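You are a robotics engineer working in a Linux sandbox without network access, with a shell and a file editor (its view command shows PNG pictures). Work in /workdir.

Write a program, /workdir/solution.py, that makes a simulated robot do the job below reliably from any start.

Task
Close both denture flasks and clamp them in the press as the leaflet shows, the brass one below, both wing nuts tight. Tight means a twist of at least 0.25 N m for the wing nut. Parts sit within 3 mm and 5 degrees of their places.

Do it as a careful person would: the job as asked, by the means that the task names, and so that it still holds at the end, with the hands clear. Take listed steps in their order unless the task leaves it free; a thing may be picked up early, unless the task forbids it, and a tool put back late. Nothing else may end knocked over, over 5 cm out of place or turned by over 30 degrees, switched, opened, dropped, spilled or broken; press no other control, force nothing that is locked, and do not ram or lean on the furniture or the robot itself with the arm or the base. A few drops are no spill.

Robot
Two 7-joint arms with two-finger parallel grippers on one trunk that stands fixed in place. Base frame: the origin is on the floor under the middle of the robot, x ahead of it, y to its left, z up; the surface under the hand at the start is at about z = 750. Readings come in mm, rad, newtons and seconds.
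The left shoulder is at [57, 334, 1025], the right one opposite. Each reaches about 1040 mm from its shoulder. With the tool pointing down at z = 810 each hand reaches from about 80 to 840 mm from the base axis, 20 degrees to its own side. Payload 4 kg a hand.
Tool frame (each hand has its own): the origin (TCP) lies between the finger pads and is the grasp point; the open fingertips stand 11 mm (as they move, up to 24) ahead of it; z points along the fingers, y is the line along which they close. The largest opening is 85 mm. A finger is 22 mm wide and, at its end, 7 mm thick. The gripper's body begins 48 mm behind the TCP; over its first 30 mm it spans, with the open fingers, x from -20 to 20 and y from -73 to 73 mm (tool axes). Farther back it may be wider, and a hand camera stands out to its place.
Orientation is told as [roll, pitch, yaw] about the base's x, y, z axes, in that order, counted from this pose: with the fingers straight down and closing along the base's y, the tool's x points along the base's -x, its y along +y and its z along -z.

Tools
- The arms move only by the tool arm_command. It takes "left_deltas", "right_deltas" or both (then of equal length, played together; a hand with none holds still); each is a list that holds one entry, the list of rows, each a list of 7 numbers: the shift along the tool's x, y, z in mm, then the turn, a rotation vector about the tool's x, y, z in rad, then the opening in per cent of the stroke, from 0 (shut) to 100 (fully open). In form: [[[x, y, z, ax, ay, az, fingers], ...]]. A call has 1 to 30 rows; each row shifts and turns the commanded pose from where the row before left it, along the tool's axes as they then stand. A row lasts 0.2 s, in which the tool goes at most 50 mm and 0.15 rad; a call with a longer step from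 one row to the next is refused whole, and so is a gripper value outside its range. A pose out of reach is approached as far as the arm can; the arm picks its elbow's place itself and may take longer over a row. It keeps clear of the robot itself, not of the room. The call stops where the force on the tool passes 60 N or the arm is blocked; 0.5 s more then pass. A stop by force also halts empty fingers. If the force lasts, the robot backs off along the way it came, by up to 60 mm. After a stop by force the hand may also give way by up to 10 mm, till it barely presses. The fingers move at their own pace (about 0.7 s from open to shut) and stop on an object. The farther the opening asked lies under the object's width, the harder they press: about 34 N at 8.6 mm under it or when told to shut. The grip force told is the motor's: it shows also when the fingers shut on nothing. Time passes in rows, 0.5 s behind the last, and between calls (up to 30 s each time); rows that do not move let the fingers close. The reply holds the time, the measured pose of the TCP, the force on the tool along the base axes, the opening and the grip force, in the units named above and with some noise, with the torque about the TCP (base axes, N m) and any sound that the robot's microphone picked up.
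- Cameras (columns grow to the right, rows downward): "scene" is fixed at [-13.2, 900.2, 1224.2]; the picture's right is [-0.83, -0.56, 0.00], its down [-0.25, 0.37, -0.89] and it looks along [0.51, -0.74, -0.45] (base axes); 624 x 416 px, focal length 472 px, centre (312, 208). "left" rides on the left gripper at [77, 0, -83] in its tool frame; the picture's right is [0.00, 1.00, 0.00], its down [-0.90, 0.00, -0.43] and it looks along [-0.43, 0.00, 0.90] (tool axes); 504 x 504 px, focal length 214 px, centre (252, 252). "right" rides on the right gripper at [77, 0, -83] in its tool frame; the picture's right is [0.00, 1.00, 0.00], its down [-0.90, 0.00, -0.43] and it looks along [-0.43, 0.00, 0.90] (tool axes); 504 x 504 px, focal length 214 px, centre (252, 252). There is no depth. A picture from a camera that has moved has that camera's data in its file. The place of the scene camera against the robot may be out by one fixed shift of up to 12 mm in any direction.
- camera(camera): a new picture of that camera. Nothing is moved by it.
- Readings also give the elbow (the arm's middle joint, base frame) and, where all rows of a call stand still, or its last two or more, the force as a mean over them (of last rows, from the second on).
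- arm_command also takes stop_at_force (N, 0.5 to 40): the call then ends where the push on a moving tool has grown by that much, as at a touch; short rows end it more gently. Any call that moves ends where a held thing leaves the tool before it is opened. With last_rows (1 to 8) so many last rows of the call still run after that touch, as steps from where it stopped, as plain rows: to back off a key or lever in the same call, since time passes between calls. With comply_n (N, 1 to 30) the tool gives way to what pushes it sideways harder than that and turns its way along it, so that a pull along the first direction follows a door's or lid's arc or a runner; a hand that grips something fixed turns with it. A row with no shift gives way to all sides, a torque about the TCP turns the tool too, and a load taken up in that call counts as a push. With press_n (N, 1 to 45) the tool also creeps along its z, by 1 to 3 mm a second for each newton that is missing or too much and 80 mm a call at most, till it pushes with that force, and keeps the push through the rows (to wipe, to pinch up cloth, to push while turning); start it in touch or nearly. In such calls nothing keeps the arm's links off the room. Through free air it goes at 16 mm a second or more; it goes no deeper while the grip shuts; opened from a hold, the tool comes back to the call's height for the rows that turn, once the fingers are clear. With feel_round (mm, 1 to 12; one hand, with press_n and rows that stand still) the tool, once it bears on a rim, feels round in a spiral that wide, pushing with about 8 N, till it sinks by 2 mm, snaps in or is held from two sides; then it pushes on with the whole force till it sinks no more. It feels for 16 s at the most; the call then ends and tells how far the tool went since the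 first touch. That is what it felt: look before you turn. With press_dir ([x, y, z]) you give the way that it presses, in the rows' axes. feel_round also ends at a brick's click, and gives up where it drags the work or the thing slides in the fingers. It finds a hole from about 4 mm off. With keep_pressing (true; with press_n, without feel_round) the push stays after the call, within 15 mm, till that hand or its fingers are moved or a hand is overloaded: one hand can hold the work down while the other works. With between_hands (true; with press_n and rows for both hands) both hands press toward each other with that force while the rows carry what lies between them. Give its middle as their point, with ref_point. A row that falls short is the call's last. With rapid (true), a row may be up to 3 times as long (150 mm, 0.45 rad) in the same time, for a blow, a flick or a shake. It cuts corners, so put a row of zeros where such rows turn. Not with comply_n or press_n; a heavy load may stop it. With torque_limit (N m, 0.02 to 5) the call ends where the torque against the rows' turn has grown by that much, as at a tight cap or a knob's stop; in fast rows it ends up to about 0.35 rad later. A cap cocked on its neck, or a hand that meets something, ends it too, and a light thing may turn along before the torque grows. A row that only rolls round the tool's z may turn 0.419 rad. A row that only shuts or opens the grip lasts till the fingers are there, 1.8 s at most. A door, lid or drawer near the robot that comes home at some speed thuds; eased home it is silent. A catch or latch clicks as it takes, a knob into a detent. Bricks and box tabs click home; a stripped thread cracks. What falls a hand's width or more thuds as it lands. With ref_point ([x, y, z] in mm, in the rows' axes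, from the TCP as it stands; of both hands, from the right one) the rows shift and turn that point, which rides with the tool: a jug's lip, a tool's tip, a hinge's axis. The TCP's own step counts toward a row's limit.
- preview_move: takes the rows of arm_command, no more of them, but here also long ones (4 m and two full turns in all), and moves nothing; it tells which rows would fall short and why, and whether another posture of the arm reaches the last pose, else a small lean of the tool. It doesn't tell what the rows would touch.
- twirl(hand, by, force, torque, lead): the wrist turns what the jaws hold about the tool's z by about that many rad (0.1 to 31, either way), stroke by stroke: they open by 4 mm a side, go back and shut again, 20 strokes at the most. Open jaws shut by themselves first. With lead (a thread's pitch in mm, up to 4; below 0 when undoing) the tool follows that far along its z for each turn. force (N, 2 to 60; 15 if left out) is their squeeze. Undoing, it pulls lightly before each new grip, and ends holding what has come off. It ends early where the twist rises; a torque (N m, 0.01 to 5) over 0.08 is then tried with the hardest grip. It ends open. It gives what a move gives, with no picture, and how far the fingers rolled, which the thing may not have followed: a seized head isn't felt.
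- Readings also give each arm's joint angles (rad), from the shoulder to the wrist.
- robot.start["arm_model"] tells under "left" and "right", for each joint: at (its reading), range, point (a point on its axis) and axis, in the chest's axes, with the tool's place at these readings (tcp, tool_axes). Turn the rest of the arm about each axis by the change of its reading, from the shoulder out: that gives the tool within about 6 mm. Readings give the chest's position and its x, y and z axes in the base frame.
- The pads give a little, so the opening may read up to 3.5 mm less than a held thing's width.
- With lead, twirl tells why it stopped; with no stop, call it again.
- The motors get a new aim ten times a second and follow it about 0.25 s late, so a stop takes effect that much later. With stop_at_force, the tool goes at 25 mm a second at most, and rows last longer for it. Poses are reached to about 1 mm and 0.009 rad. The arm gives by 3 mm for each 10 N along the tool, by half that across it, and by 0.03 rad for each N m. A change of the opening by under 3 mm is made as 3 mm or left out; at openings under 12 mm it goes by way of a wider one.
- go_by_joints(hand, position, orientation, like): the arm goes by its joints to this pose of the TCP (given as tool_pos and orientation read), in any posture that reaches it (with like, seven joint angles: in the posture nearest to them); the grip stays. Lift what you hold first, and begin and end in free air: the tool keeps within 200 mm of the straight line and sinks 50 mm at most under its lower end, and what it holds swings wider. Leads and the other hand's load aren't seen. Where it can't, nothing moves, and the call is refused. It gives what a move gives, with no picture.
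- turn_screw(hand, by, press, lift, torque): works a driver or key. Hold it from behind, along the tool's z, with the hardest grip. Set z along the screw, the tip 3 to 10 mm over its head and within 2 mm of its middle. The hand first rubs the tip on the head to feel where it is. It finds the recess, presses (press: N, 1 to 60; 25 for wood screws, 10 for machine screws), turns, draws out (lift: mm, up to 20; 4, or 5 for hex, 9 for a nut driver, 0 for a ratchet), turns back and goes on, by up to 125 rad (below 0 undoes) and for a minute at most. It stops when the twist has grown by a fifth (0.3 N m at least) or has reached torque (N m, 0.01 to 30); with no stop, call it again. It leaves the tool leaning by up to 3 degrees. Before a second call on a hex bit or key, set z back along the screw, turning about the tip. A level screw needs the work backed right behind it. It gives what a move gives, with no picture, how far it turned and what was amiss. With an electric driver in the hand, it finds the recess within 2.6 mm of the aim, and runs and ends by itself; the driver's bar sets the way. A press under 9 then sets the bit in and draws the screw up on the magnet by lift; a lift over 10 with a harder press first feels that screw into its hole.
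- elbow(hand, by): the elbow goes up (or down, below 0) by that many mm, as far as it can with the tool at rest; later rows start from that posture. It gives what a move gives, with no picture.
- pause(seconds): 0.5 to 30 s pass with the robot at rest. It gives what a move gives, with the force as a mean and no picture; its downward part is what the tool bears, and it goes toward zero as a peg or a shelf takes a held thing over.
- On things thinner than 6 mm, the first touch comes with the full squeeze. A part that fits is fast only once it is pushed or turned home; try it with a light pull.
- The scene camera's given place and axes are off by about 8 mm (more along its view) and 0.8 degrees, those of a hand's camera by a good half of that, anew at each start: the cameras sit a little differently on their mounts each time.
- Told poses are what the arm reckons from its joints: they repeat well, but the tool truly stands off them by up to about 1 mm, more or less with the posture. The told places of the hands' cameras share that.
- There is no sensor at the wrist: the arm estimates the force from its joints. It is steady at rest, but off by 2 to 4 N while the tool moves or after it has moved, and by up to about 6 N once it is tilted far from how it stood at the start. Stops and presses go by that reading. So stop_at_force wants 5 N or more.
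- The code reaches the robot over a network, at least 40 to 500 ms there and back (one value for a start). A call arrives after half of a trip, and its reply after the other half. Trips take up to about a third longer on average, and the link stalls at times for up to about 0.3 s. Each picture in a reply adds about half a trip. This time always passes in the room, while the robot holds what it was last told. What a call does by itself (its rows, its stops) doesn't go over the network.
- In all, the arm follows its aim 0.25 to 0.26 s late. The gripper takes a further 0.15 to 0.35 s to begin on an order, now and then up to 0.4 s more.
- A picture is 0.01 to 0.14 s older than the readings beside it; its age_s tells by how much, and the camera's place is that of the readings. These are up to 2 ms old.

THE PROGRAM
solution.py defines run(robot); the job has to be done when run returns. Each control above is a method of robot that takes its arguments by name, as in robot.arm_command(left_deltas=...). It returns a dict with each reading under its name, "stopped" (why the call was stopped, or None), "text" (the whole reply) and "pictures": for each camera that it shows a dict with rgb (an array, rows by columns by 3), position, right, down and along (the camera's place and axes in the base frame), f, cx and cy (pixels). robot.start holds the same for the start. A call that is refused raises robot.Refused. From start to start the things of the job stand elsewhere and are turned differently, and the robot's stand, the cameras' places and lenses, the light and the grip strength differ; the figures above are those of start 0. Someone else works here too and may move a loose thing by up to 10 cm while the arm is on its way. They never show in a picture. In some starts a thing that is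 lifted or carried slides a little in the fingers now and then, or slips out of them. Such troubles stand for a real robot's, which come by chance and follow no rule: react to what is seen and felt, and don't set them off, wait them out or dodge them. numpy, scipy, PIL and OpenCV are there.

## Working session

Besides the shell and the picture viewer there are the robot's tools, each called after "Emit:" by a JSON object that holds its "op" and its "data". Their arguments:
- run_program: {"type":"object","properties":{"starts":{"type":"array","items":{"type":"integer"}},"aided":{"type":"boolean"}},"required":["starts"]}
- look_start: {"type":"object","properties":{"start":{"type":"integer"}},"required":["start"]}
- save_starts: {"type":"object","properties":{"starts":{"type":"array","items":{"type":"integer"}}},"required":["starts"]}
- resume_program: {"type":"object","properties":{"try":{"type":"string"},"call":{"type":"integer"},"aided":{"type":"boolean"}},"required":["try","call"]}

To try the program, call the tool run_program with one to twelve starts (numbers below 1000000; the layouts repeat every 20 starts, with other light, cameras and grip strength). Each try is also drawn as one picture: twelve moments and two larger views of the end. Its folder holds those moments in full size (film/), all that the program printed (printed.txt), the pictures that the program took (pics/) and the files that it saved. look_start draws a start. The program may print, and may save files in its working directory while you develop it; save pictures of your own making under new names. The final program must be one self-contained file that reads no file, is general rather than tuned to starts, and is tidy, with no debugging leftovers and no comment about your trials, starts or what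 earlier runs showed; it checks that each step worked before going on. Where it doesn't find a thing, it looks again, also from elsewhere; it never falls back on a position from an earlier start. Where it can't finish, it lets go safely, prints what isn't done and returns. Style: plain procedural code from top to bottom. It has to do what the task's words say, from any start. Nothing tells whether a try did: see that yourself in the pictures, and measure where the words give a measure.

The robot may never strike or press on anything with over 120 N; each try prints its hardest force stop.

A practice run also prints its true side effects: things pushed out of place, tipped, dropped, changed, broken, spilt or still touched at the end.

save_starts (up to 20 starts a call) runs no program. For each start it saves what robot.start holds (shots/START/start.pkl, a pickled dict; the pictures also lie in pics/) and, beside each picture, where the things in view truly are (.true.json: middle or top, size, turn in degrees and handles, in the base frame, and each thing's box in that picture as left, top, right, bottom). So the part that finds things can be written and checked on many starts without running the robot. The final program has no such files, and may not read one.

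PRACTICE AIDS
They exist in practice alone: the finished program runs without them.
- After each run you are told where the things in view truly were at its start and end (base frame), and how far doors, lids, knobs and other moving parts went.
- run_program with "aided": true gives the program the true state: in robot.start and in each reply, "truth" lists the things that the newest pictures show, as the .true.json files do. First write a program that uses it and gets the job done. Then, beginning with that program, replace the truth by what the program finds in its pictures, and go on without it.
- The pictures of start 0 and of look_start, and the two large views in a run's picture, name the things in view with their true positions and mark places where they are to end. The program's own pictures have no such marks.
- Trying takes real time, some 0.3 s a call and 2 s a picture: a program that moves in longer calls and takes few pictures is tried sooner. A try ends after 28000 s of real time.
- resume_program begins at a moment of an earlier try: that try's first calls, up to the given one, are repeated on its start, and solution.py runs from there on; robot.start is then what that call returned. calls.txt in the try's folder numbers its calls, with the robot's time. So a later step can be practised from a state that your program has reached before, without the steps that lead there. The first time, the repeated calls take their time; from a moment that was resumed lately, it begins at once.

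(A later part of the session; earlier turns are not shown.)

View /workdir/view/a.png

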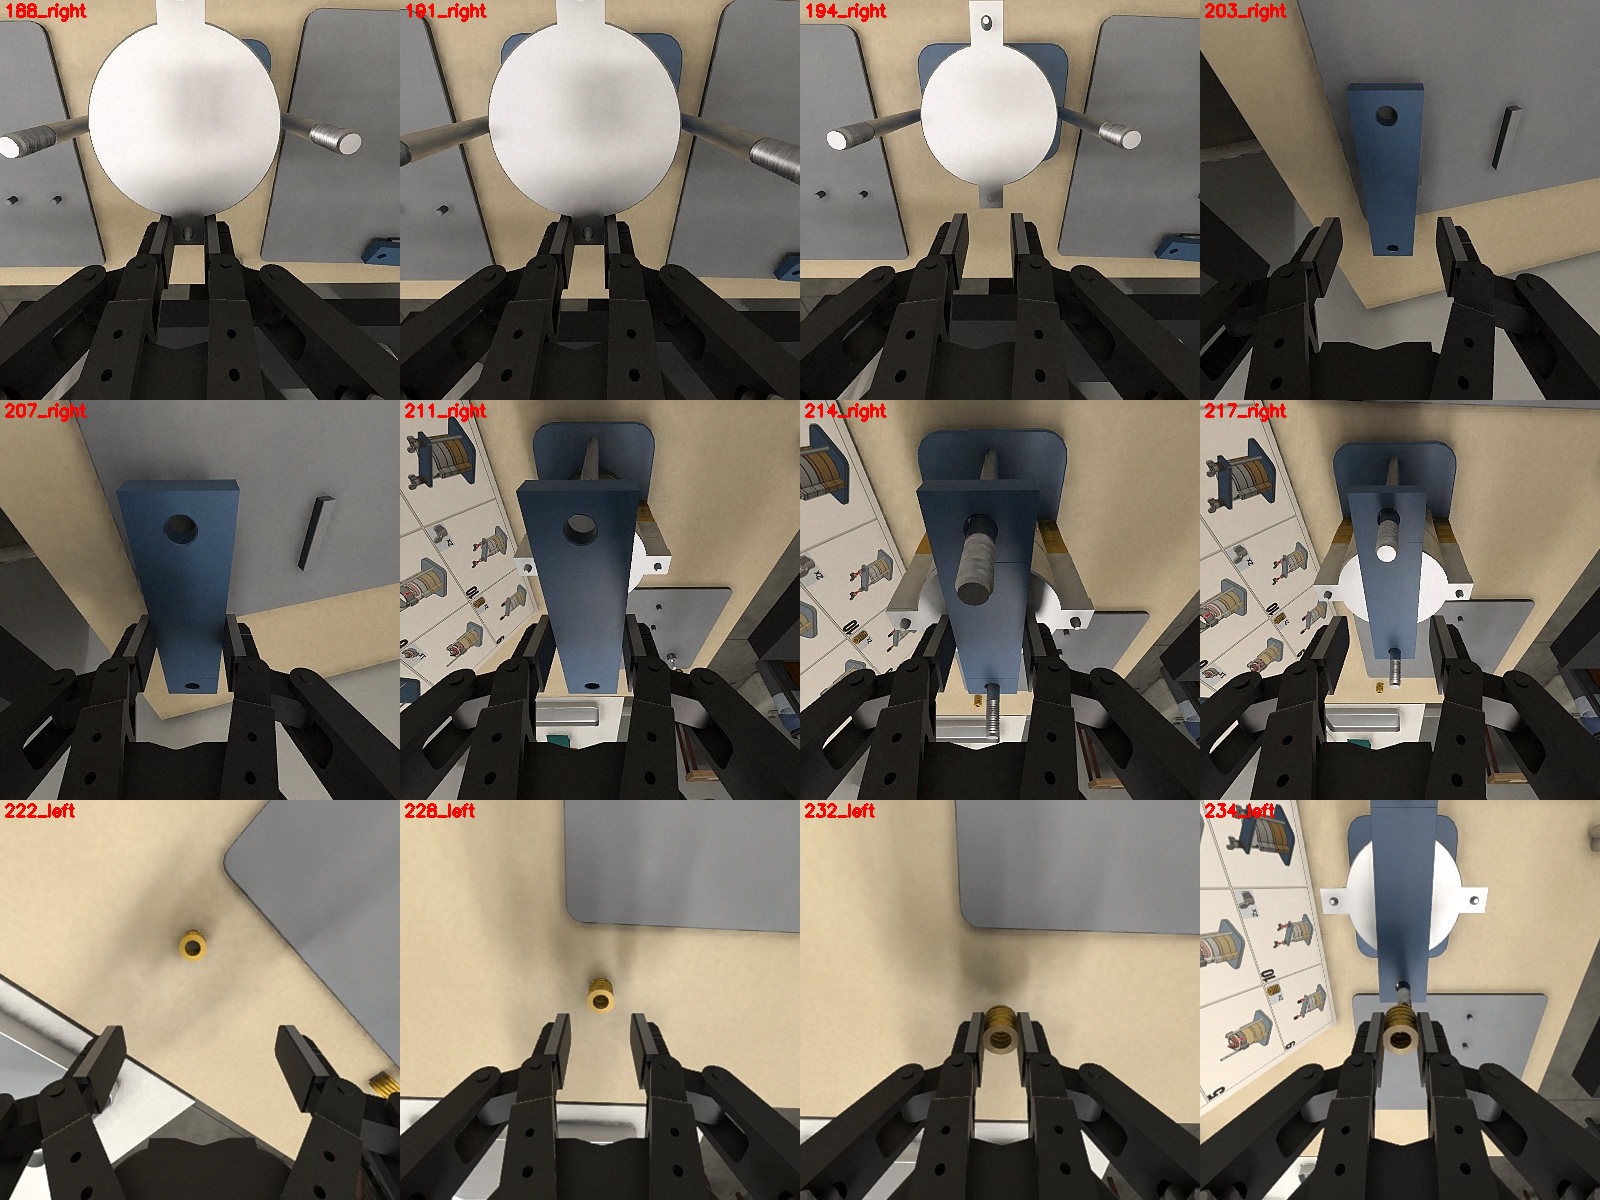

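View /workdir/view/b.png

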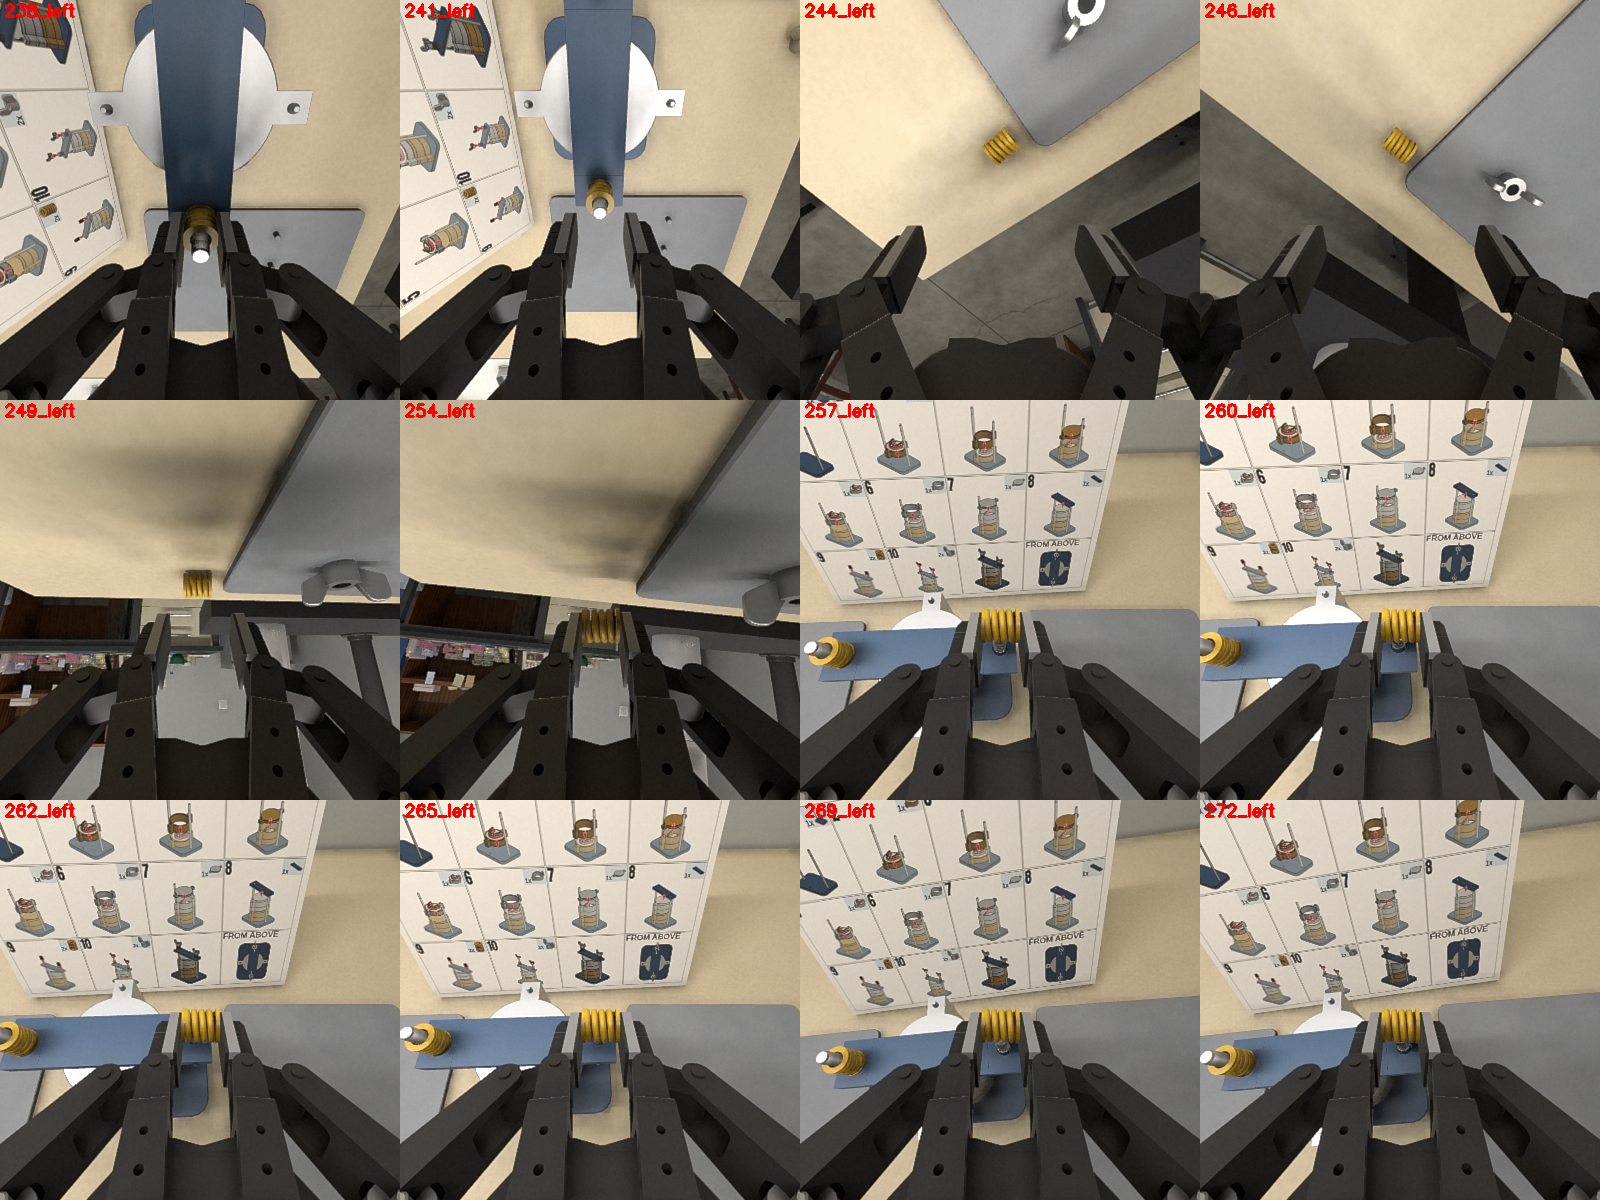

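View /workdir/view/c.png

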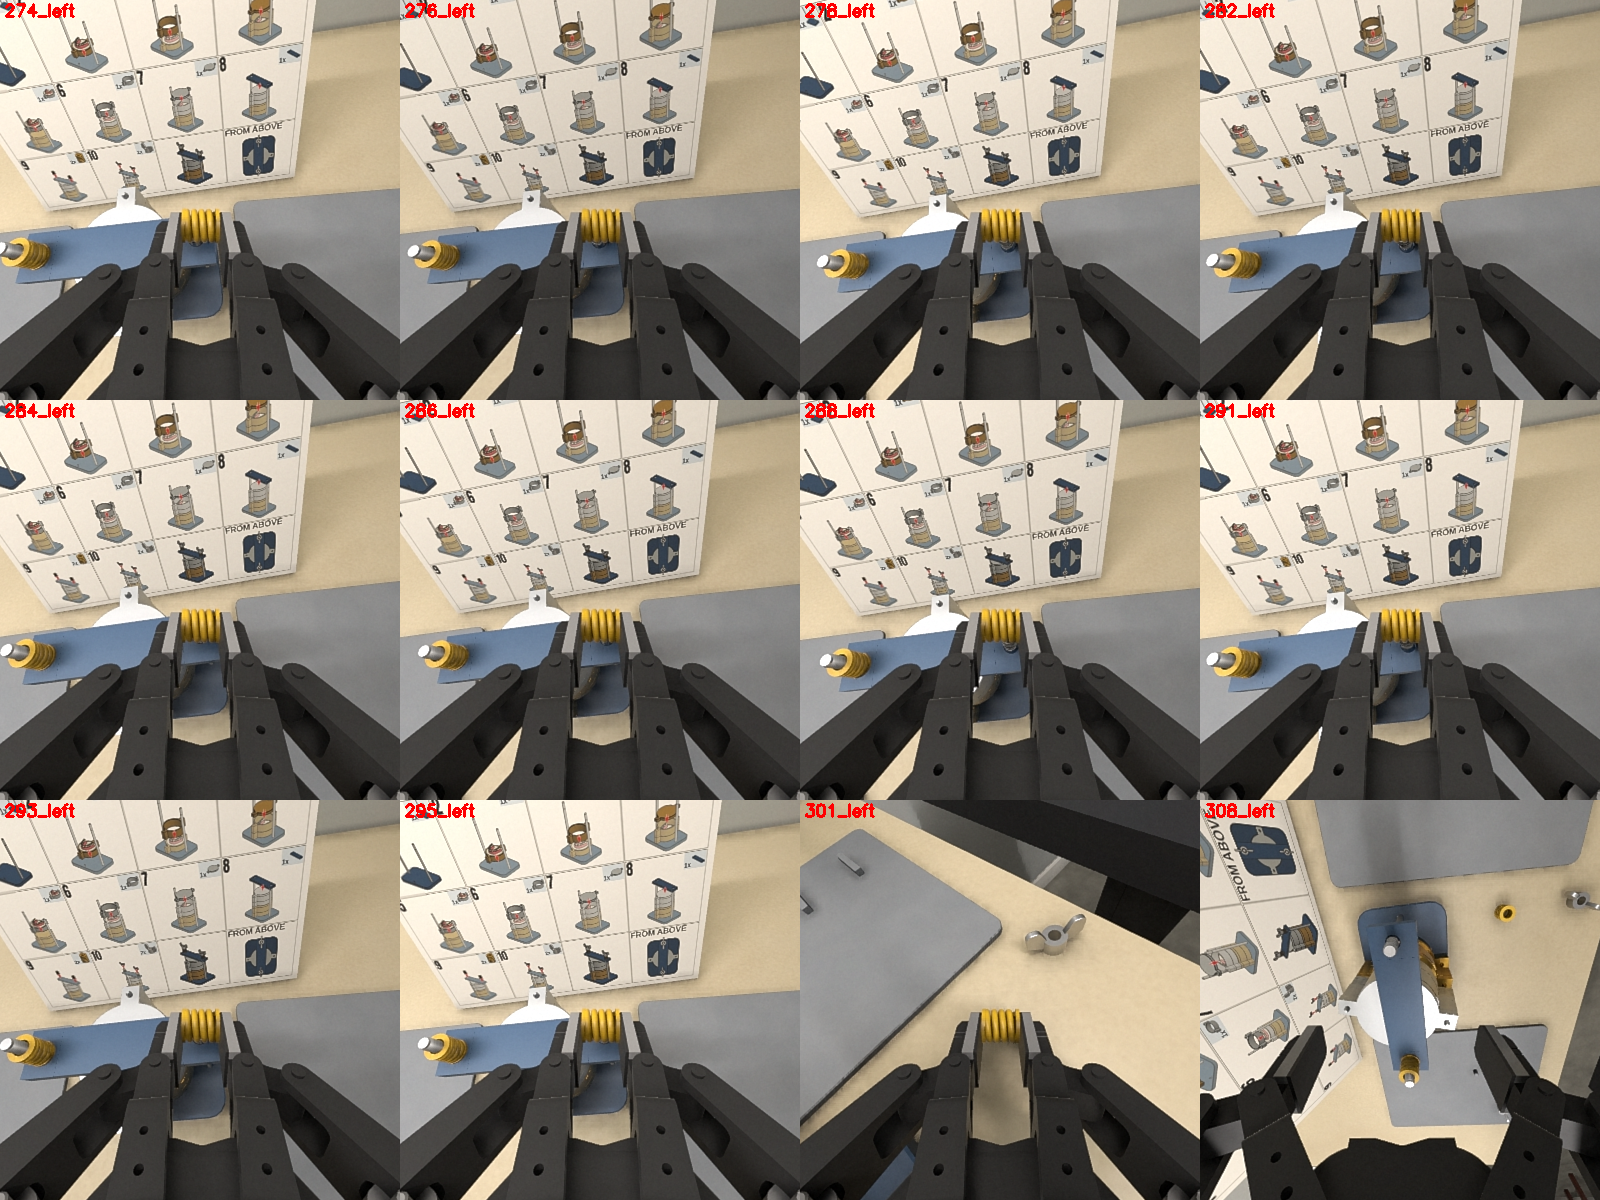

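```bash
cd /workdir && cat src/1_geometry.py src/2_vision.py
```

```text
"""Close both denture flasks and clamp them in the press.

The leaflet's order: brass bottom, ring and lid, alloy bottom, ring and lid, the bar, two springs,
two wing nuts. Things are found by fitting their outlines to the hand cameras' pictures.
Lengths are in mm, angles in rad. A frame is a 4 x 4 matrix in the base frame.
"""
import contextlib
import functools
import itertools
import math

import cv2
import numpy as np
from numpy.linalg import inv, norm
from scipy.linalg import block_diag
from scipy.spatial.transform import Rotation

PI = math.pi
HALVES = (0, PI)
TABLE = 750.0
POSTS, POST_HEIGHT, BASE_HEIGHT = (-66.0, 66.0), 186.0, 16.0
HEIGHT = {"bottom": 24.0, "ring": 28.0, "lid": 10.0, "bar": 12.0, "spring": 22.0, "nut": 26.0}
FLASK, SMALL = ("bottom", "ring", "lid"), ("spring", "nut")
STACK_TOP = BASE_HEIGHT + 2 * sum(HEIGHT[kind] for kind in FLASK)


# ---------------------------------------------------------------- frames

def shift(x=0.0, y=0.0, z=0.0):
    frame = np.eye(4)
    frame[:3, 3] = x, y, z
    return frame


def turn(x=0.0, y=0.0, z=0.0):
    frame = np.eye(4)
    frame[:3, :3] = cv2.Rodrigues(np.array([x, y, z], float))[0]
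    return frame


def about(point, motion):
    """The motion, made about this point instead of the origin."""
    return shift(*point) @ motion @ shift(*-np.asarray(point, float))


def apply(frame, points):
    return np.asarray(points, float) @ frame[:3, :3].T + frame[:3, 3]


def rotation_vector(frame):
    return Rotation.from_matrix(frame[:3, :3]).as_rotvec()


def yaw_of(frame):
    return math.atan2(frame[1, 0], frame[0, 0])


def tilt_of(frame):
    return math.acos(np.clip(frame[2, 2], -1, 1))


def wrap(angle, period=2 * PI):
    return (angle + period / 2) % period - period / 2


def unit(angle):
    return np.stack([np.cos(angle), np.sin(angle)], -1)


# ---------------------------------------------------------------- shapes
# A shape is a set of convex prisms. It has their faces (to tell what is hidden or would be
# touched), points along their edges (to match with pictures) and its upright cylinders.

FACES = 26
SIDEWAYS = turn(x=PI / 2)
EDGEWAYS = SIDEWAYS @ turn(y=PI / 2)


def prism(corners, low, high, frame=np.eye(4), sharp=True, edges=True):
    return dict(corners=np.array(corners, float), low=low, high=high, frame=frame,
                sharp=sharp, edges=edges, solid=True)


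def block(x0, x1, y0, y1, low, high):
    return prism([(x0, y0), (x1, y0), (x1, y1), (x0, y1)], low, high)


def plate(half_x, half_y, radius, high):
    corners = [np.sign(unit(quarter + PI / 4)) * (half_x - radius, half_y - radius) + radius * unit(quarter + a)
               for quarter in np.arange(4) * PI / 2 for a in np.linspace(0, PI / 2, 6)]
    return prism(corners, 0, high, sharp=False)


def cylinder(radius, low, high, x=0.0, y=0.0):
    part = prism((x, y) + radius * unit(np.arange(24) * PI / 12), low, high, sharp=False)
    return dict(part, circle=(x, y, radius))


def rim(radius, z, x=0.0, y=0.0):
    """A circle that shows as an edge but bounds no prism: the mouth of a bore."""
    return dict(cylinder(radius, z, z, x, y), solid=False)


def along_line(start, end, spacing):
    count = max(1, round(norm(end - start) / spacing))
    points = start + np.outer((np.arange(count) + 0.5) / count, end - start)
    return points, np.tile((end - start) / norm(end - start), (count, 1))


def prism_faces(part):
    corners = part["corners"]
    sides = np.roll(corners, -1, 0) - corners
    out = np.c_[sides[:, 1], -sides[:, 0]] / norm(sides, axis=1)[:, None]
    out *= np.sign(((corners - corners.mean(0)) * out).sum(1))[:, None]
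    faces = np.r_[np.c_[out, np.zeros(len(out)), -(out * corners).sum(1)],
                  [[0, 0, -1, part["low"]], [0, 0, 1, -part["high"]]]]
    return (faces @ inv(part["frame"]))[np.arange(FACES) % len(faces)]


def prism_edges(part, spacing):
    """Points on the prism's edges, the edges' directions, and points just outside its sides."""
    if "circle" in part:
        x, y, radius = part["circle"]
        angles = np.linspace(0, 2 * PI, max(12, round(2 * PI * radius / spacing)), endpoint=False)
        flat, heading = (x, y) + radius * unit(angles), unit(angles + PI / 2)
    else:
        lines = [along_line(a, b, spacing) for a, b in zip(part["corners"], np.roll(part["corners"], -1, 0))]
        flat, heading = (np.concatenate(column) for column in zip(*lines))
    levels = sorted({part["low"], part["high"]})
    points = [np.c_[flat, np.full(len(flat), z)] for z in levels]
    headings = [np.c_[heading, np.zeros(len(flat))] for _ in levels]
    for corner in part["corners"] if part["sharp"] else []:
        point, direction = along_line(np.r_[corner, part["low"]], np.r_[corner, part["high"]], spacing)
        points.append(point)
        headings.append(direction)
    points, headings = np.concatenate(points), np.concatenate(headings)
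    away = points - np.r_[part["corners"].mean(0), 0]
    away[:, 2] = 0
    away -= headings * (away * headings).sum(1)[:, None]
    outside = points + 0.8 * away / norm(away, axis=1)[:, None]
    outside[:, 2] = np.clip(outside[:, 2], part["low"] + 0.3, part["high"] - 0.3)
    return apply(part["frame"], points), headings @ part["frame"][:3, :3].T, apply(part["frame"], outside)


def distance_to(faces, points):
    """How far each point lies outside the prisms; below 0 inside."""
    return (faces[..., :3] @ points.T + faces[..., 3:]).max(1).min(0)


def make_shape(parts, spacing, probes=((0, 0, 0),)):
    faces = np.array([prism_faces(part) for part in parts if part["solid"]])
    points, headings = [], []
    for part in parts:
        if part["edges"]:
            point, heading, outside = prism_edges(part, spacing)
            free = (distance_to(faces, outside) > 0) | (part["low"] == part["high"])
            points.append(point[free])
            headings.append(heading[free])
    points = np.concatenate(points)
    middle = (points.min(0) + points.max(0)) / 2
    rounds = [(*part["circle"], part["low"], part["high"])
              for part in parts if "circle" in part and part["high"] - part["low"] > 12]
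    tips = [(*corner, part["high"]) for part in parts if not part["edges"] for corner in part["corners"]]
    return dict(faces=faces, points=points, headings=np.concatenate(headings), rounds=rounds, spacing=spacing,
                hull=np.array([*points, *tips]), middle=middle, radius=norm(points - middle, axis=1).max(),
                probes=np.array(probes, float))


def pins(foot):
    return [dict(cylinder(2.5, foot, foot + 6, 0, y), edges=False) for y in (-53, 53)]


def flask_shape(kind):
    high = HEIGHT[kind]
    parts = [block(-9, 9, side * 42, side * 62, 0, high) for side in (-1, 1)] + pins(high)
    if kind == "ring":
        parts += [dict(cylinder(44, 0, high), solid=False), rim(40, high), rim(40, 0)]
        parts += [prism([44 * unit(a), 44 * unit(a + PI / 8), 40.5 * unit(a + PI / 8), 40.5 * unit(a)], 0, high,
                        edges=False) for a in np.arange(16) * PI / 8]
    else:
        parts.append(cylinder(43.5, 0, high))
    if kind == "bottom":
        parts.append(rim(38.7, high))
        parts.append(prism([(-27, 23), (-22, -10), (-10, -25), (10, -25), (22, -10), (27, 23)], high, 39, edges=False))
    probes = [(x, y, high) for x in (-5, 5) for y in (-58, -47, 47, 58)]
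    probes += [(*(41.5 * unit(a)), high) for a in np.arange(16) * PI / 8]
    return make_shape(parts, 2.5, probes)


def hand_tip(gap):
    """How far the fingertips stand ahead of the TCP at this opening."""
    return math.sqrt(57.15 ** 2 - (gap / 2 - 5.7) ** 2) - 32.73


@functools.lru_cache(None)
def hand_shape(gap):
    inner, tip = gap / 2, hand_tip(gap)
    knuckle_y, knuckle_z = np.interp(gap, (20, 85), (66, 73)), np.interp(gap, (20, 85), (-68, -88))
    parts = [block(-20, 20, -40, 40, -100, -48), cylinder(39, -140, -80), cylinder(45, -330, -140),
             block(-56, -30, -16, 16, -124, -80), block(36, 82, -46, 46, -182, -138),
             prism([(36, -128), (36, -116), (68, -102), (72, -114)], -10, 10, SIDEWAYS),
             prism([(64, -91), (88, -80), (99, -103), (75, -115)], -16, 16, SIDEWAYS), cylinder(62, -370, -255)]
    for side in (-1, 1):
        linkage = [(inner, tip - 39), (inner + 13, tip - 39), (inner + 33, tip - 46), (knuckle_y, knuckle_z),
                   (knuckle_y - 5, knuckle_z - 9), (7, -85), (7, -72)]
        parts += [block(-11, 11, side * inner, side * (inner + 7), tip - 38, tip),
                  block(-8, 8, side * inner, side * (inner + 13), tip - 44, tip - 6),
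                  prism(np.array(linkage) * (side, 1), -19, 19, EDGEWAYS)]
    return make_shape(parts, 5)


@functools.lru_cache(None)
def hand_cloud(gap):
    """Points all over the hand's surface."""
    shape = hand_shape(gap)
    across = np.mgrid[-60:101:6, -78:79:6].reshape(2, -1).T
    layers = [np.c_[across, np.full(len(across), z)] for z in np.arange(-366, 25, 6.0)]
    skins = [layer[abs(distance_to(shape["faces"], layer) + 3) < 3] for layer in layers]
    return np.concatenate([shape["points"], *skins])


WING = np.array([(8, 3), (10.5, 3.3), (23.5, 10.5), (24.2, 22), (22, 25), (16, 25.4), (8, 14.5)])
GUM = np.array([(x, y, 28) for x in range(-12, 13, 3) for y in np.arange(-30, -11, 1.5)])    # round the front teeth
PAGE = shift(y=3, z=4) @ turn(x=1.11)
SHAPES = {
    "bottom": flask_shape("bottom"),
    "ring": flask_shape("ring"),
    "lid": flask_shape("lid"),
    "bar": make_shape([block(-80, 80, -20, 20, 0, 12)] + [rim(6.2, 12, x) for x in POSTS], 2.5,
                      [(x, y, 7) for x in np.linspace(-72, 72, 7) for y in (-12, 12)]),
    "spring": make_shape([cylinder(10.2, 0, 22), rim(5.8, 22), rim(5.8, 0)], 1.5,
                         [(*(7 * unit(a)), z) for a in np.arange(4) * PI / 2 for z in (6, 16)]),
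    "nut": make_shape([cylinder(10.5, 0, 14), rim(5, 14), rim(5, 0)]
                      + [prism(WING * (side, 1), -2.5, 2.5, SIDEWAYS, sharp=False) for side in (-1, 1)], 1.5,
                      [(x, 0, 18) for x in (-20, -15, 15, 20)] + [(0, y, 14) for y in (-8, 8)]),
    "press": make_shape([dict(plate(82, 64, 23, BASE_HEIGHT), low=2)] + pins(BASE_HEIGHT)
                        + [dict(cylinder(4.75, BASE_HEIGHT, POST_HEIGHT - 0.7, x), edges=False) for x in POSTS]
                        + [rim(4.15, POST_HEIGHT, x) for x in POSTS], 3,
                        [(x, y, BASE_HEIGHT) for x in (-72, -55, 55, 72) for y in (-50, -25, 25, 50)]),
    "pins": make_shape([cylinder(2.9, 0, 0, 0, y) for y in (-53, 53)], 0.8),
    "holes": make_shape([cylinder(5.1, 0, 0, 0, y) for y in (-53, 53)], 0.8),
    "board": make_shape([plate(140, 160, 14, 8)], 8),
    "peg": make_shape([cylinder(4.5, 8, 20)], 3),
    "ridge": make_shape([block(-25, 25, -4, 4, 8, 16)], 3),
    "leaflet": make_shape([prism([(-210, 0), (210, 0), (210, 292), (-210, 292)], -1, 0, PAGE, sharp=False)], 8),
}


def lowest_point(kind, frame):
    return apply(frame, SHAPES[kind]["hull"])[:, 2].min()


def middle_of(kind, frame):
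    return apply(frame, SHAPES[kind]["middle"])


def grounded(kind, frame):
    """The frame, shifted so that the thing's middle is over the origin and its lowest point level with it."""
    return shift(*-middle_of(kind, frame)[:2], -lowest_point(kind, frame)) @ frame


def flipped(kind, frame):
    """The frame of a flask part with the same outline, but the other way up."""
    return frame @ about((0, 0, HEIGHT[kind] / 2), turn(y=PI))


def is_upside_down(kind, frame):
    return kind in FLASK and bool(frame[2, 2] < 0)


def face_up(kind, frame):
    return flipped(kind, frame) if is_upside_down(kind, frame) else frame


# ---------------------------------------------------------------- pictures

MOUNT = {"left": np.eye(4), "right": np.eye(4)}    # each camera's true frame within its given frame
TABLE_TINT = {"left": 0, "right": 0}                # the table's colour in each camera
CAMERA_PRISM = 6                                    # the camera's own housing in hand_shape


def make_view(hand, picture, tool, gap):
    """A picture with its camera, its tint (red, yellow, brightness), gradients and edges by direction."""
    given = np.eye(4)
    given[:3] = np.array([picture[key] for key in ("right", "down", "along", "position")], float).T
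    rgb = np.asarray(picture["rgb"], np.float32)
    red, green, blue = cv2.split(np.log(cv2.GaussianBlur(rgb, (0, 0), 0.8) + 6))
    smooth = cv2.GaussianBlur(np.sqrt(rgb + 4), (0, 0), 0.7)
    gx, gy = cv2.Sobel(smooth, -1, 1, 0, scale=1 / 8), cv2.Sobel(smooth, -1, 0, 1, scale=1 / 8)
    energy = (gx ** 2 + gy ** 2).sum(2)
    noise = 2.5 * math.sqrt(np.median(energy[:len(energy) // 2])) + 0.04
    edges = []
    for nx, ny in unit(np.arange(8) * PI / 8).tolist():
        across = ((gx * nx + gy * ny) ** 2).sum(2)
        clarity = (4 * across - 3 * energy).clip(0) / (across + 2 * noise ** 2)
        edges.append((255 * cv2.GaussianBlur(clarity, (0, 0), 1.3)).astype(np.uint8))
    return dict(hand=hand, given=given, tool=tool, gap=gap, f=picture["f"], size=np.array(rgb.shape[1::-1]),
                centre=np.array([picture["cx"], picture["cy"]]) - 0.5, gx=gx, gy=gy, noise=noise,
                tint=np.dstack([red - green, green - blue, green]), edges=np.array(edges),
                fingers=np.delete(hand_shape(gap)["faces"], CAMERA_PRISM, 0) @ inv(tool))


def camera_of(view):
    return view["given"] @ MOUNT[view["hand"]]


def project(view, points):
    """These points' pixels and depths."""
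    local = apply(inv(camera_of(view)), points)
    depth = np.maximum(local[..., 2:], 1)
    return view["centre"] + view["f"] * local[..., :2] / depth, depth


def edge_normals(view, pixels, headings):
    """The normals in the picture of edges that run along these directions."""
    direction = headings @ camera_of(view)[:3, :3]
    run = direction[:, :2] - (pixels - view["centre"]) / view["f"] * direction[:, 2:]
    return run[:, ::-1] * (1, -1) / (norm(run, axis=1, keepdims=True) + 1e-6)


def direction_of(normals, count):
    return np.round(np.arctan2(normals[:, 1], normals[:, 0]) * count / PI).astype(int) % count


def in_picture(view, pixels):
    return (pixels > 4).all(-1) & (pixels < view["size"] - 5).all(-1)


def sample(image, pixels):
    """The image at these pixels (a table of them), 0 outside it."""
    return cv2.remap(image, pixels.astype(np.float32), None, cv2.INTER_LINEAR)


def hidden(faces, points, eye, margin):
    """Which points lie behind these prisms, grown by the margin, as seen from the eye."""
    start = faces[..., :3] @ points.T + faces[..., 3:] - margin
    change = faces[..., :3] @ (eye - points).T
    crossing = -start / np.where(np.abs(change) < 1e-9, 1e-9, change)
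    enter = np.where(change <= -1e-9, crossing, 0).max(1).clip(0)
    leave = np.where(change > -1e-9, crossing, 1).min(1).clip(None, 1)
    return (enter < leave).any(0)


def visible_edges(view, shape, frame, others):
    """The shape's edge points and directions (in its own frame) that this view shows."""
< truncated lines 346-377 >
...], line), sample(view["gy"], line)
    nx, ny = normals[:, 0, None, None], normals[:, 1, None, None]
    across, sideways = ((gx * nx + gy * ny) ** 2).sum(2), ((gx * ny - gy * nx) ** 2).sum(2)
    size = np.sqrt(across)
    before, here, after = size[:, :-2], size[:, 1:-1], size[:, 2:]
    place = steps[1:-1] + 0.25 * (after - before) / np.maximum(2 * here - before - after, 1e-6)
    clarity = (across - 3 * sideways).clip(0)[:, 1:-1] / (across[:, 1:-1] + view["noise"] ** 2)
    clarity *= (here >= before) & (here > after)
    nearness = np.exp(-0.5 * (place.clip(-99, 99) / width) ** 2)
    weight = clarity * nearness * np.sqrt(here)
    return (weight * place).sum(1) / (weight.sum(1) + 1e-9), (clarity * nearness).max(1)


def freedom(*spreads, axes=np.eye(4)):
    """How far a fit may move a frame, along and then about these axes, as a stiffness."""
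    rotation = np.kron(np.eye(2), axes[:3, :3])
    return rotation @ np.diag(1 / np.square(spreads)) @ rotation.T


LOOSE = freedom(20, 20, 5, 0.2, 0.2, 0.3)
LEVEL = freedom(20, 20, 0.02, 1e-4, 1e-4, 0.3)
FIXED = freedom(0.02, 0.02, 0.02, 1e-4, 1e-4, 1e-4)


def fit(kind, frame, views, others, prior, widths=(6, 4, 2, 1.2), calibrate=False):
    """Move the frame till the shape's edges lie on those in the views; with calibrate, the camera too.

    Returns the frame and a score: the share of its visible edges that the views bear out.
    """
    shape, count = SHAPES[kind], 12 if calibrate else 6
    stiffness = block_diag(prior, freedom(5, 5, 5, 0.01, 0.01, 0.01))[:count, :count]
    moved = np.zeros(count)
    for stage, width in enumerate(widths):
        if stage % 2 == 0:
            edges = [visible_edges(view, shape, frame, others) for view in views]
        for _ in range(4):
            matrix, vector = stiffness.copy(), -stiffness @ moved
            clear, total = np.zeros(4), np.full(4, 2.5)
            middle = apply(frame, shape["middle"])
            for view, (points, headings) in zip(views, edges):
                if len(points) == 0:
                    continue
                camera, world = camera_of(view), apply(frame, points)
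                pixels, depth = project(view, world)
                normals = edge_normals(view, pixels, headings @ frame[:3, :3].T)
                offsets, clarity = edge_offsets(view, pixels, normals, width)
                slope = np.c_[view["f"] * normals, -(normals * (pixels - view["centre"])).sum(1)] / depth
                rows = np.c_[slope @ camera[:3, :3].T, np.cross(world - middle, slope @ camera[:3, :3].T),
                             -slope, -np.cross(apply(inv(camera), world), slope)][:, :count]
                weighted = rows.T * clarity / width ** 2
                matrix += weighted @ rows
                vector += weighted @ offsets
                direction = direction_of(normals, 4)
                clear, total = clear + np.bincount(direction, clarity, 4), total + np.bincount(direction, minlength=4)
            step = np.linalg.solve(matrix, vector)
            moved += step
            frame = shift(*step[:3]) @ about(middle, turn(*step[3:6])) @ frame
            if calibrate:
                MOUNT[views[0]["hand"]] = MOUNT[views[0]["hand"]] @ shift(*step[6:9]) @ turn(*step[9:])
    if kind == "nut":           # one long edge must not pass for it
        return frame, np.sqrt(clear / total).mean() ** 2
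    return frame, clear.sum() / total.sum()


def scan(kind, frames, offsets, views, others):
    """For each frame, the offset at which the shape's edges meet the most edges: scores and frames."""
    results = []
    for frame in frames:
        total, count = np.zeros(len(offsets)), np.full(len(offsets), 10.0)
        for view in views:
            points, headings = visible_edges(view, SHAPES[kind], frame, others)
            world, headings = apply(frame, points[::2]), headings[::2] @ frame[:3, :3].T
            normals = edge_normals(view, project(view, world)[0], headings)
            direction = direction_of(normals, 8)
            pixels = project(view, world + offsets[:, None])[0]
            inside = in_picture(view, pixels)
            column, row = np.moveaxis(np.round(pixels * inside[..., None]).astype(int), -1, 0)
            total += (view["edges"][direction, row, column] * inside).sum(1)
            count += inside.sum(1)
        best = np.argmax(total / count)
        results.append((total[best] / count[best], shift(*offsets[best]) @ frame))
    return sorted(results, key=lambda result: -result[0])


def match(kind, frames, offsets, views, others, prior, tries=4):
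    """Scan, then fit the most promising frames. Returns the best as fit does."""
    widths = (3, 2, 1.5, 1.2) if kind in SMALL else (6, 4, 2, 1.2)
    fits = [fit(kind, frame, views, others, prior, widths)
            for _, frame in scan(kind, frames, offsets, views, others)[:tries]]
    return max(fits, key=lambda result: result[1])


def offset_grid(reach, step, heights=(0,)):
    line = np.arange(-reach, reach + 0.1, step)
    return np.array([(x, y, z) for x in line for y in line for z in heights], float)


def nearest_views(views, point, count):
    """The views that show this point best: near, and clear of the picture's border and the fingers."""
    def badness(view):
        (column, row), depth = project(view, np.asarray(point, float))
        margin = min(column, view["size"][0] - column, row, 0.62 * view["size"][1] - row) * depth[0] / view["f"]
        return norm(camera_of(view)[:3, 3] - point) + 4 * max(0, 70 - margin)
    ranked = sorted(views, key=badness)[:count]
    return [view for view in ranked if badness(view) < badness(ranked[0]) + 250]


def has_colour(tint, colour):
    red, yellow = tint[..., 0], tint[..., 1]
    return {"brass": yellow > 0.17, "pink": (red > 0.2) & (yellow < 0.08), "blue": red + yellow < -0.45,
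            "grey": (red + yellow > -0.45) & (yellow < 0.1) & (red < 0.1), "table": abs(red + yellow) < 0.07}[colour]


def colour_share(views, points, colour):
    tints = np.concatenate([sample(view["tint"], project(view, points[None])[0])[0] - TABLE_TINT[view["hand"]]
                            for view in views])
    return has_colour(tints, colour).mean()


# ---------------------------------------------------------------- finding things

CELL = 2.0
GRID = np.dstack(np.meshgrid(np.arange(100, 1000, CELL), np.arange(-760, 760, CELL), indexing="ij"))


def from_above(view, height, others=()):
    """The view's tint laid out on the grid at this height, and how much each cell of it counts."""
    free = np.ones(view["size"][::-1], np.float32)
    clouds = [apply(thing["frame"], SHAPES[thing["kind"]]["points"]) for thing in others if thing["kind"] != "board"]
    for cloud in clouds + [apply(view["tool"], hand_shape(view["gap"])["points"])]:
        pixels, depth = project(view, cloud)
        if (depth > 20).any():
            cv2.fillConvexPoly(free, cv2.convexHull(pixels[depth[:, 0] > 20].astype(np.int32)), 0)
    free = cv2.erode(free, np.ones((9, 9)), borderValue=0)
    points, eye = np.dstack([GRID, np.full(GRID.shape[:2], height)]), camera_of(view)[:3, 3]
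    pixels, depth = project(view, points)
    weight = sample(free, pixels) * (depth[..., 0] > 30) * ((eye[2] - height) / norm(points - eye, axis=2)) ** 12
    pixels = pixels.clip(0, view["size"] - 1)
    return sample(view["tint"], pixels) - TABLE_TINT[view["hand"]], weight


def learn_table_tint(hand, views):
    """The table is the commonest of the warm colours."""
    middle = (abs(GRID[..., 0] - 530) < 180) & (abs(GRID[..., 1] - 80) < 520)
    TABLE_TINT[hand] = 0
    tints = np.concatenate([tint[middle & (weight > 0.05)]
                            for tint, weight in (from_above(view, TABLE) for view in views)])
    ranked = tints[np.argsort(tints[:, 0] + tints[:, 1])]
    TABLE_TINT[hand] = np.median(ranked[int(0.72 * len(ranked)):int(0.9 * len(ranked))], 0)


def table_extent(views):
    """The lowest and highest x and y at which the views show the table."""
    total, weights = 0, 1e-4
    for view in views:
        tint, weight = from_above(view, TABLE)
        total, weights = total + weight * has_colour(tint, "table"), weights + weight
    cells = GRID[cv2.morphologyEx(np.uint8(total / weights > 0.5), cv2.MORPH_OPEN, np.ones((15, 15))) > 0]
    return np.percentile(cells, (0.2, 99.8), 0)


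def evidence(kind, tint, seen):
    """How much each cell looks like the middle of such a thing."""
    if kind in ("press", "bar", "spring"):
        size = {"press": 45, "bar": 22, "spring": 7}[kind] / CELL
        mask = np.float32(has_colour(tint, "brass" if kind == "spring" else "blue") & seen)
        return cv2.GaussianBlur(mask, (0, 0), size) - cv2.GaussianBlur(mask, (0, 0), 2.5 * size)
    gx, gy = (cv2.Sobel(tint * np.float32([2, 2, 1]), -1, dx, 1 - dx, scale=1 / 8) for dx in (0, 1))
    xx, xy, yy = (gx * gx).sum(2) * seen, (gx * gy).sum(2) * seen, (gy * gy).sum(2) * seen
    scale = xx + yy + (0.08 if kind == "nut" else 0.04) ** 2
    straight, slanted, energy = (xx - yy) / scale, 2 * xy / scale, (xx + yy) / scale
    if kind == "nut":
        straight, slanted, energy = (cv2.GaussianBlur(a, (0, 0), 10 / CELL) for a in (straight, slanted, energy))
        return energy - np.hypot(straight, slanted)
    x, y = np.mgrid[-54:55:CELL, -54:55:CELL]
    band, angle = np.exp(-0.5 * ((np.hypot(x, y) - 43) / 3) ** 2), 2 * np.arctan2(y, x)
    band /= band.sum()
    return cv2.filter2D(straight, -1, band * np.cos(angle)) + cv2.filter2D(slanted, -1, band * np.sin(angle))


def likely_spots(kind, views, others, region, count):
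    """The places within the region, best first, where the views show something like this kind."""
    total, weights = 0, 0.002
    for view in views:
        tint, weight = from_above(view, TABLE + (25 if kind in FLASK else 15), others)
        total, weights = total + weight * evidence(kind, tint, (weight > 0) & region), weights + weight
    likeness, spots = total / weights * region, []
    least = max(0.12, 0.45 * likeness.max())
    for _ in range(count):
        best = np.unravel_index(np.argmax(likeness), likeness.shape)
        if likeness[best] > least:
            spots.append(GRID[best])
        likeness[norm(GRID - GRID[best], axis=2) < (30 if kind in SMALL else 60)] = 0
    return spots


def resting_frames(kind):
    """The ways such a thing can lie on the table, about the origin."""
    if kind in ("press", "board", "leaflet"):
        angles = np.arange(-0.9, 0.91, 0.15) if kind == "press" else np.arange(-0.4, 0.41, 0.05)
        return [turn(z=a - PI / 2) for a in angles]
    yaws = [turn(z=a) for a in np.arange(24) * PI / 12]
    if kind == "spring":
        frames = [np.eye(4)] + [yaw @ SIDEWAYS for yaw in yaws[:12]]
    elif kind == "nut":
        frames = yaws[:12] + [yaw @ turn(x=tip) for yaw in yaws for tip in (PI / 2, 2.16)]
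    else:
        frames = [turn(z=a) for a in np.arange(18) * PI / 18]
    return [grounded(kind, frame) for frame in frames]


def shows_holes(kind, frame, views, others):
    """Whether a flask part's ears show their holes instead of their pins."""
    top, prior = frame @ shift(z=HEIGHT[kind]), freedom(0.3, 0.3, 0.3, 0.001, 0.001, 0.005)
    holes, pins = (fit(marks, top, views, others, prior, (1.2,))[1] for marks in ("holes", "pins"))
    return holes > pins + (0.03 if kind == "bottom" else 0.15)


def oriented(kind, frame, views, others):
    """A flask part has the same outline upside down and back to front: the frame that the views bear out."""
    if kind in FLASK and shows_holes(kind, frame, views, others):
        return flipped(kind, frame)
    if kind == "bottom":
        return max(frame, frame @ turn(z=PI), key=lambda way: colour_share(views, apply(way, GUM), "pink"))
    return frame


def locate(kind, spot, views, others, again=True):
    """The best frame for such a thing near this spot, and its score."""
    views = nearest_views(views, (*spot, TABLE + 15), 4 if kind in ("press", "board", "leaflet") else 3)
    frames = [shift(*spot, TABLE) @ frame for frame in resting_frames(kind)]
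    if kind in ("press", "board", "leaflet"):
        offsets = offset_grid(28, 4) if kind == "press" else offset_grid(114, 6)
        return match(kind, frames, offsets, views, others, LEVEL)
    if kind in SMALL:
        prior = freedom(6, 6, 0.1, 0.1, 0.1, 0.2)
        frame, score = match(kind, frames, offset_grid(14, 2, (0, 8)), views, others, prior, 8)
        middle = middle_of(kind, frame)[:2]
        if again and norm(middle - spot) > 10:
            return max((frame, score), locate(kind, middle, views, others, False), key=lambda result: result[1])
        return frame, score
    heights = (0, 6, 12, 20) if kind == "bottom" else (0, 6, 12)
    offsets = offset_grid(32, 4, heights) if kind == "bar" else offset_grid(12, 3, heights)
    frame, score = match(kind, frames, offsets, views, others, LOOSE)
    frame = oriented(kind, frame, views, others)
    return fit(kind, frame, views, others, LOOSE) if is_upside_down(kind, frame) else (frame, score)


def agrees_with_denture(kind, frame, views):
    """Whether the views show a denture's pink gum if this is an upright flask bottom, and else none."""
    top = apply(face_up(kind, frame), offset_grid(28, 2, (HEIGHT[kind],)))
    gum = colour_share(nearest_views(views, frame[:3, 3], 2), top, "pink") > 0.02
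    return gum == (kind == "bottom" and not is_upside_down(kind, frame))


def colour_of(kind, frame, views):
    """The colour of such a thing at this frame; None if the views show no colour that it can have."""
    views, probes = nearest_views(views, frame[:3, 3], 2), apply(face_up(kind, frame), SHAPES[kind]["probes"])
    if kind in FLASK and colour_share(views, probes, "brass") > 0.25:
        return "brass"
    colour = {"press": "blue", "bar": "blue", "spring": "brass"}.get(kind, "grey")
    return colour if colour_share(views, probes, colour) > 0.5 else None


def doubt(seen):
    """The flask parts have one outline: a kind that would have to float or be sunk to fit it is less likely."""
    return abs(lowest_point(seen["kind"], seen["frame"]) - TABLE - 4) / 100 - seen["score"]


def recognise(kinds, spots, views, others):
    """What lies at these spots, if it is of one of these kinds: sightings, the surest first."""
    sightings = []
    for spot in spots:
        fits = [(kind, *locate(kind, spot, views, others)) for kind in kinds]
        fits = [dict(kind=kind, colour=colour_of(kind, frame, views), frame=frame, score=score)
                for kind, frame, score in fits if kind not in FLASK or agrees_with_denture(kind, frame, views)]
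        sightings += sorted((seen for seen in fits if seen["colour"]), key=doubt)[:1]
    return sorted(sightings, key=lambda seen: -seen["score"])


def detect(kinds, views, others, region):
    return recognise(kinds, likely_spots(kinds[0], views, others, region, 8 if kinds == FLASK else 5), views, others)
```

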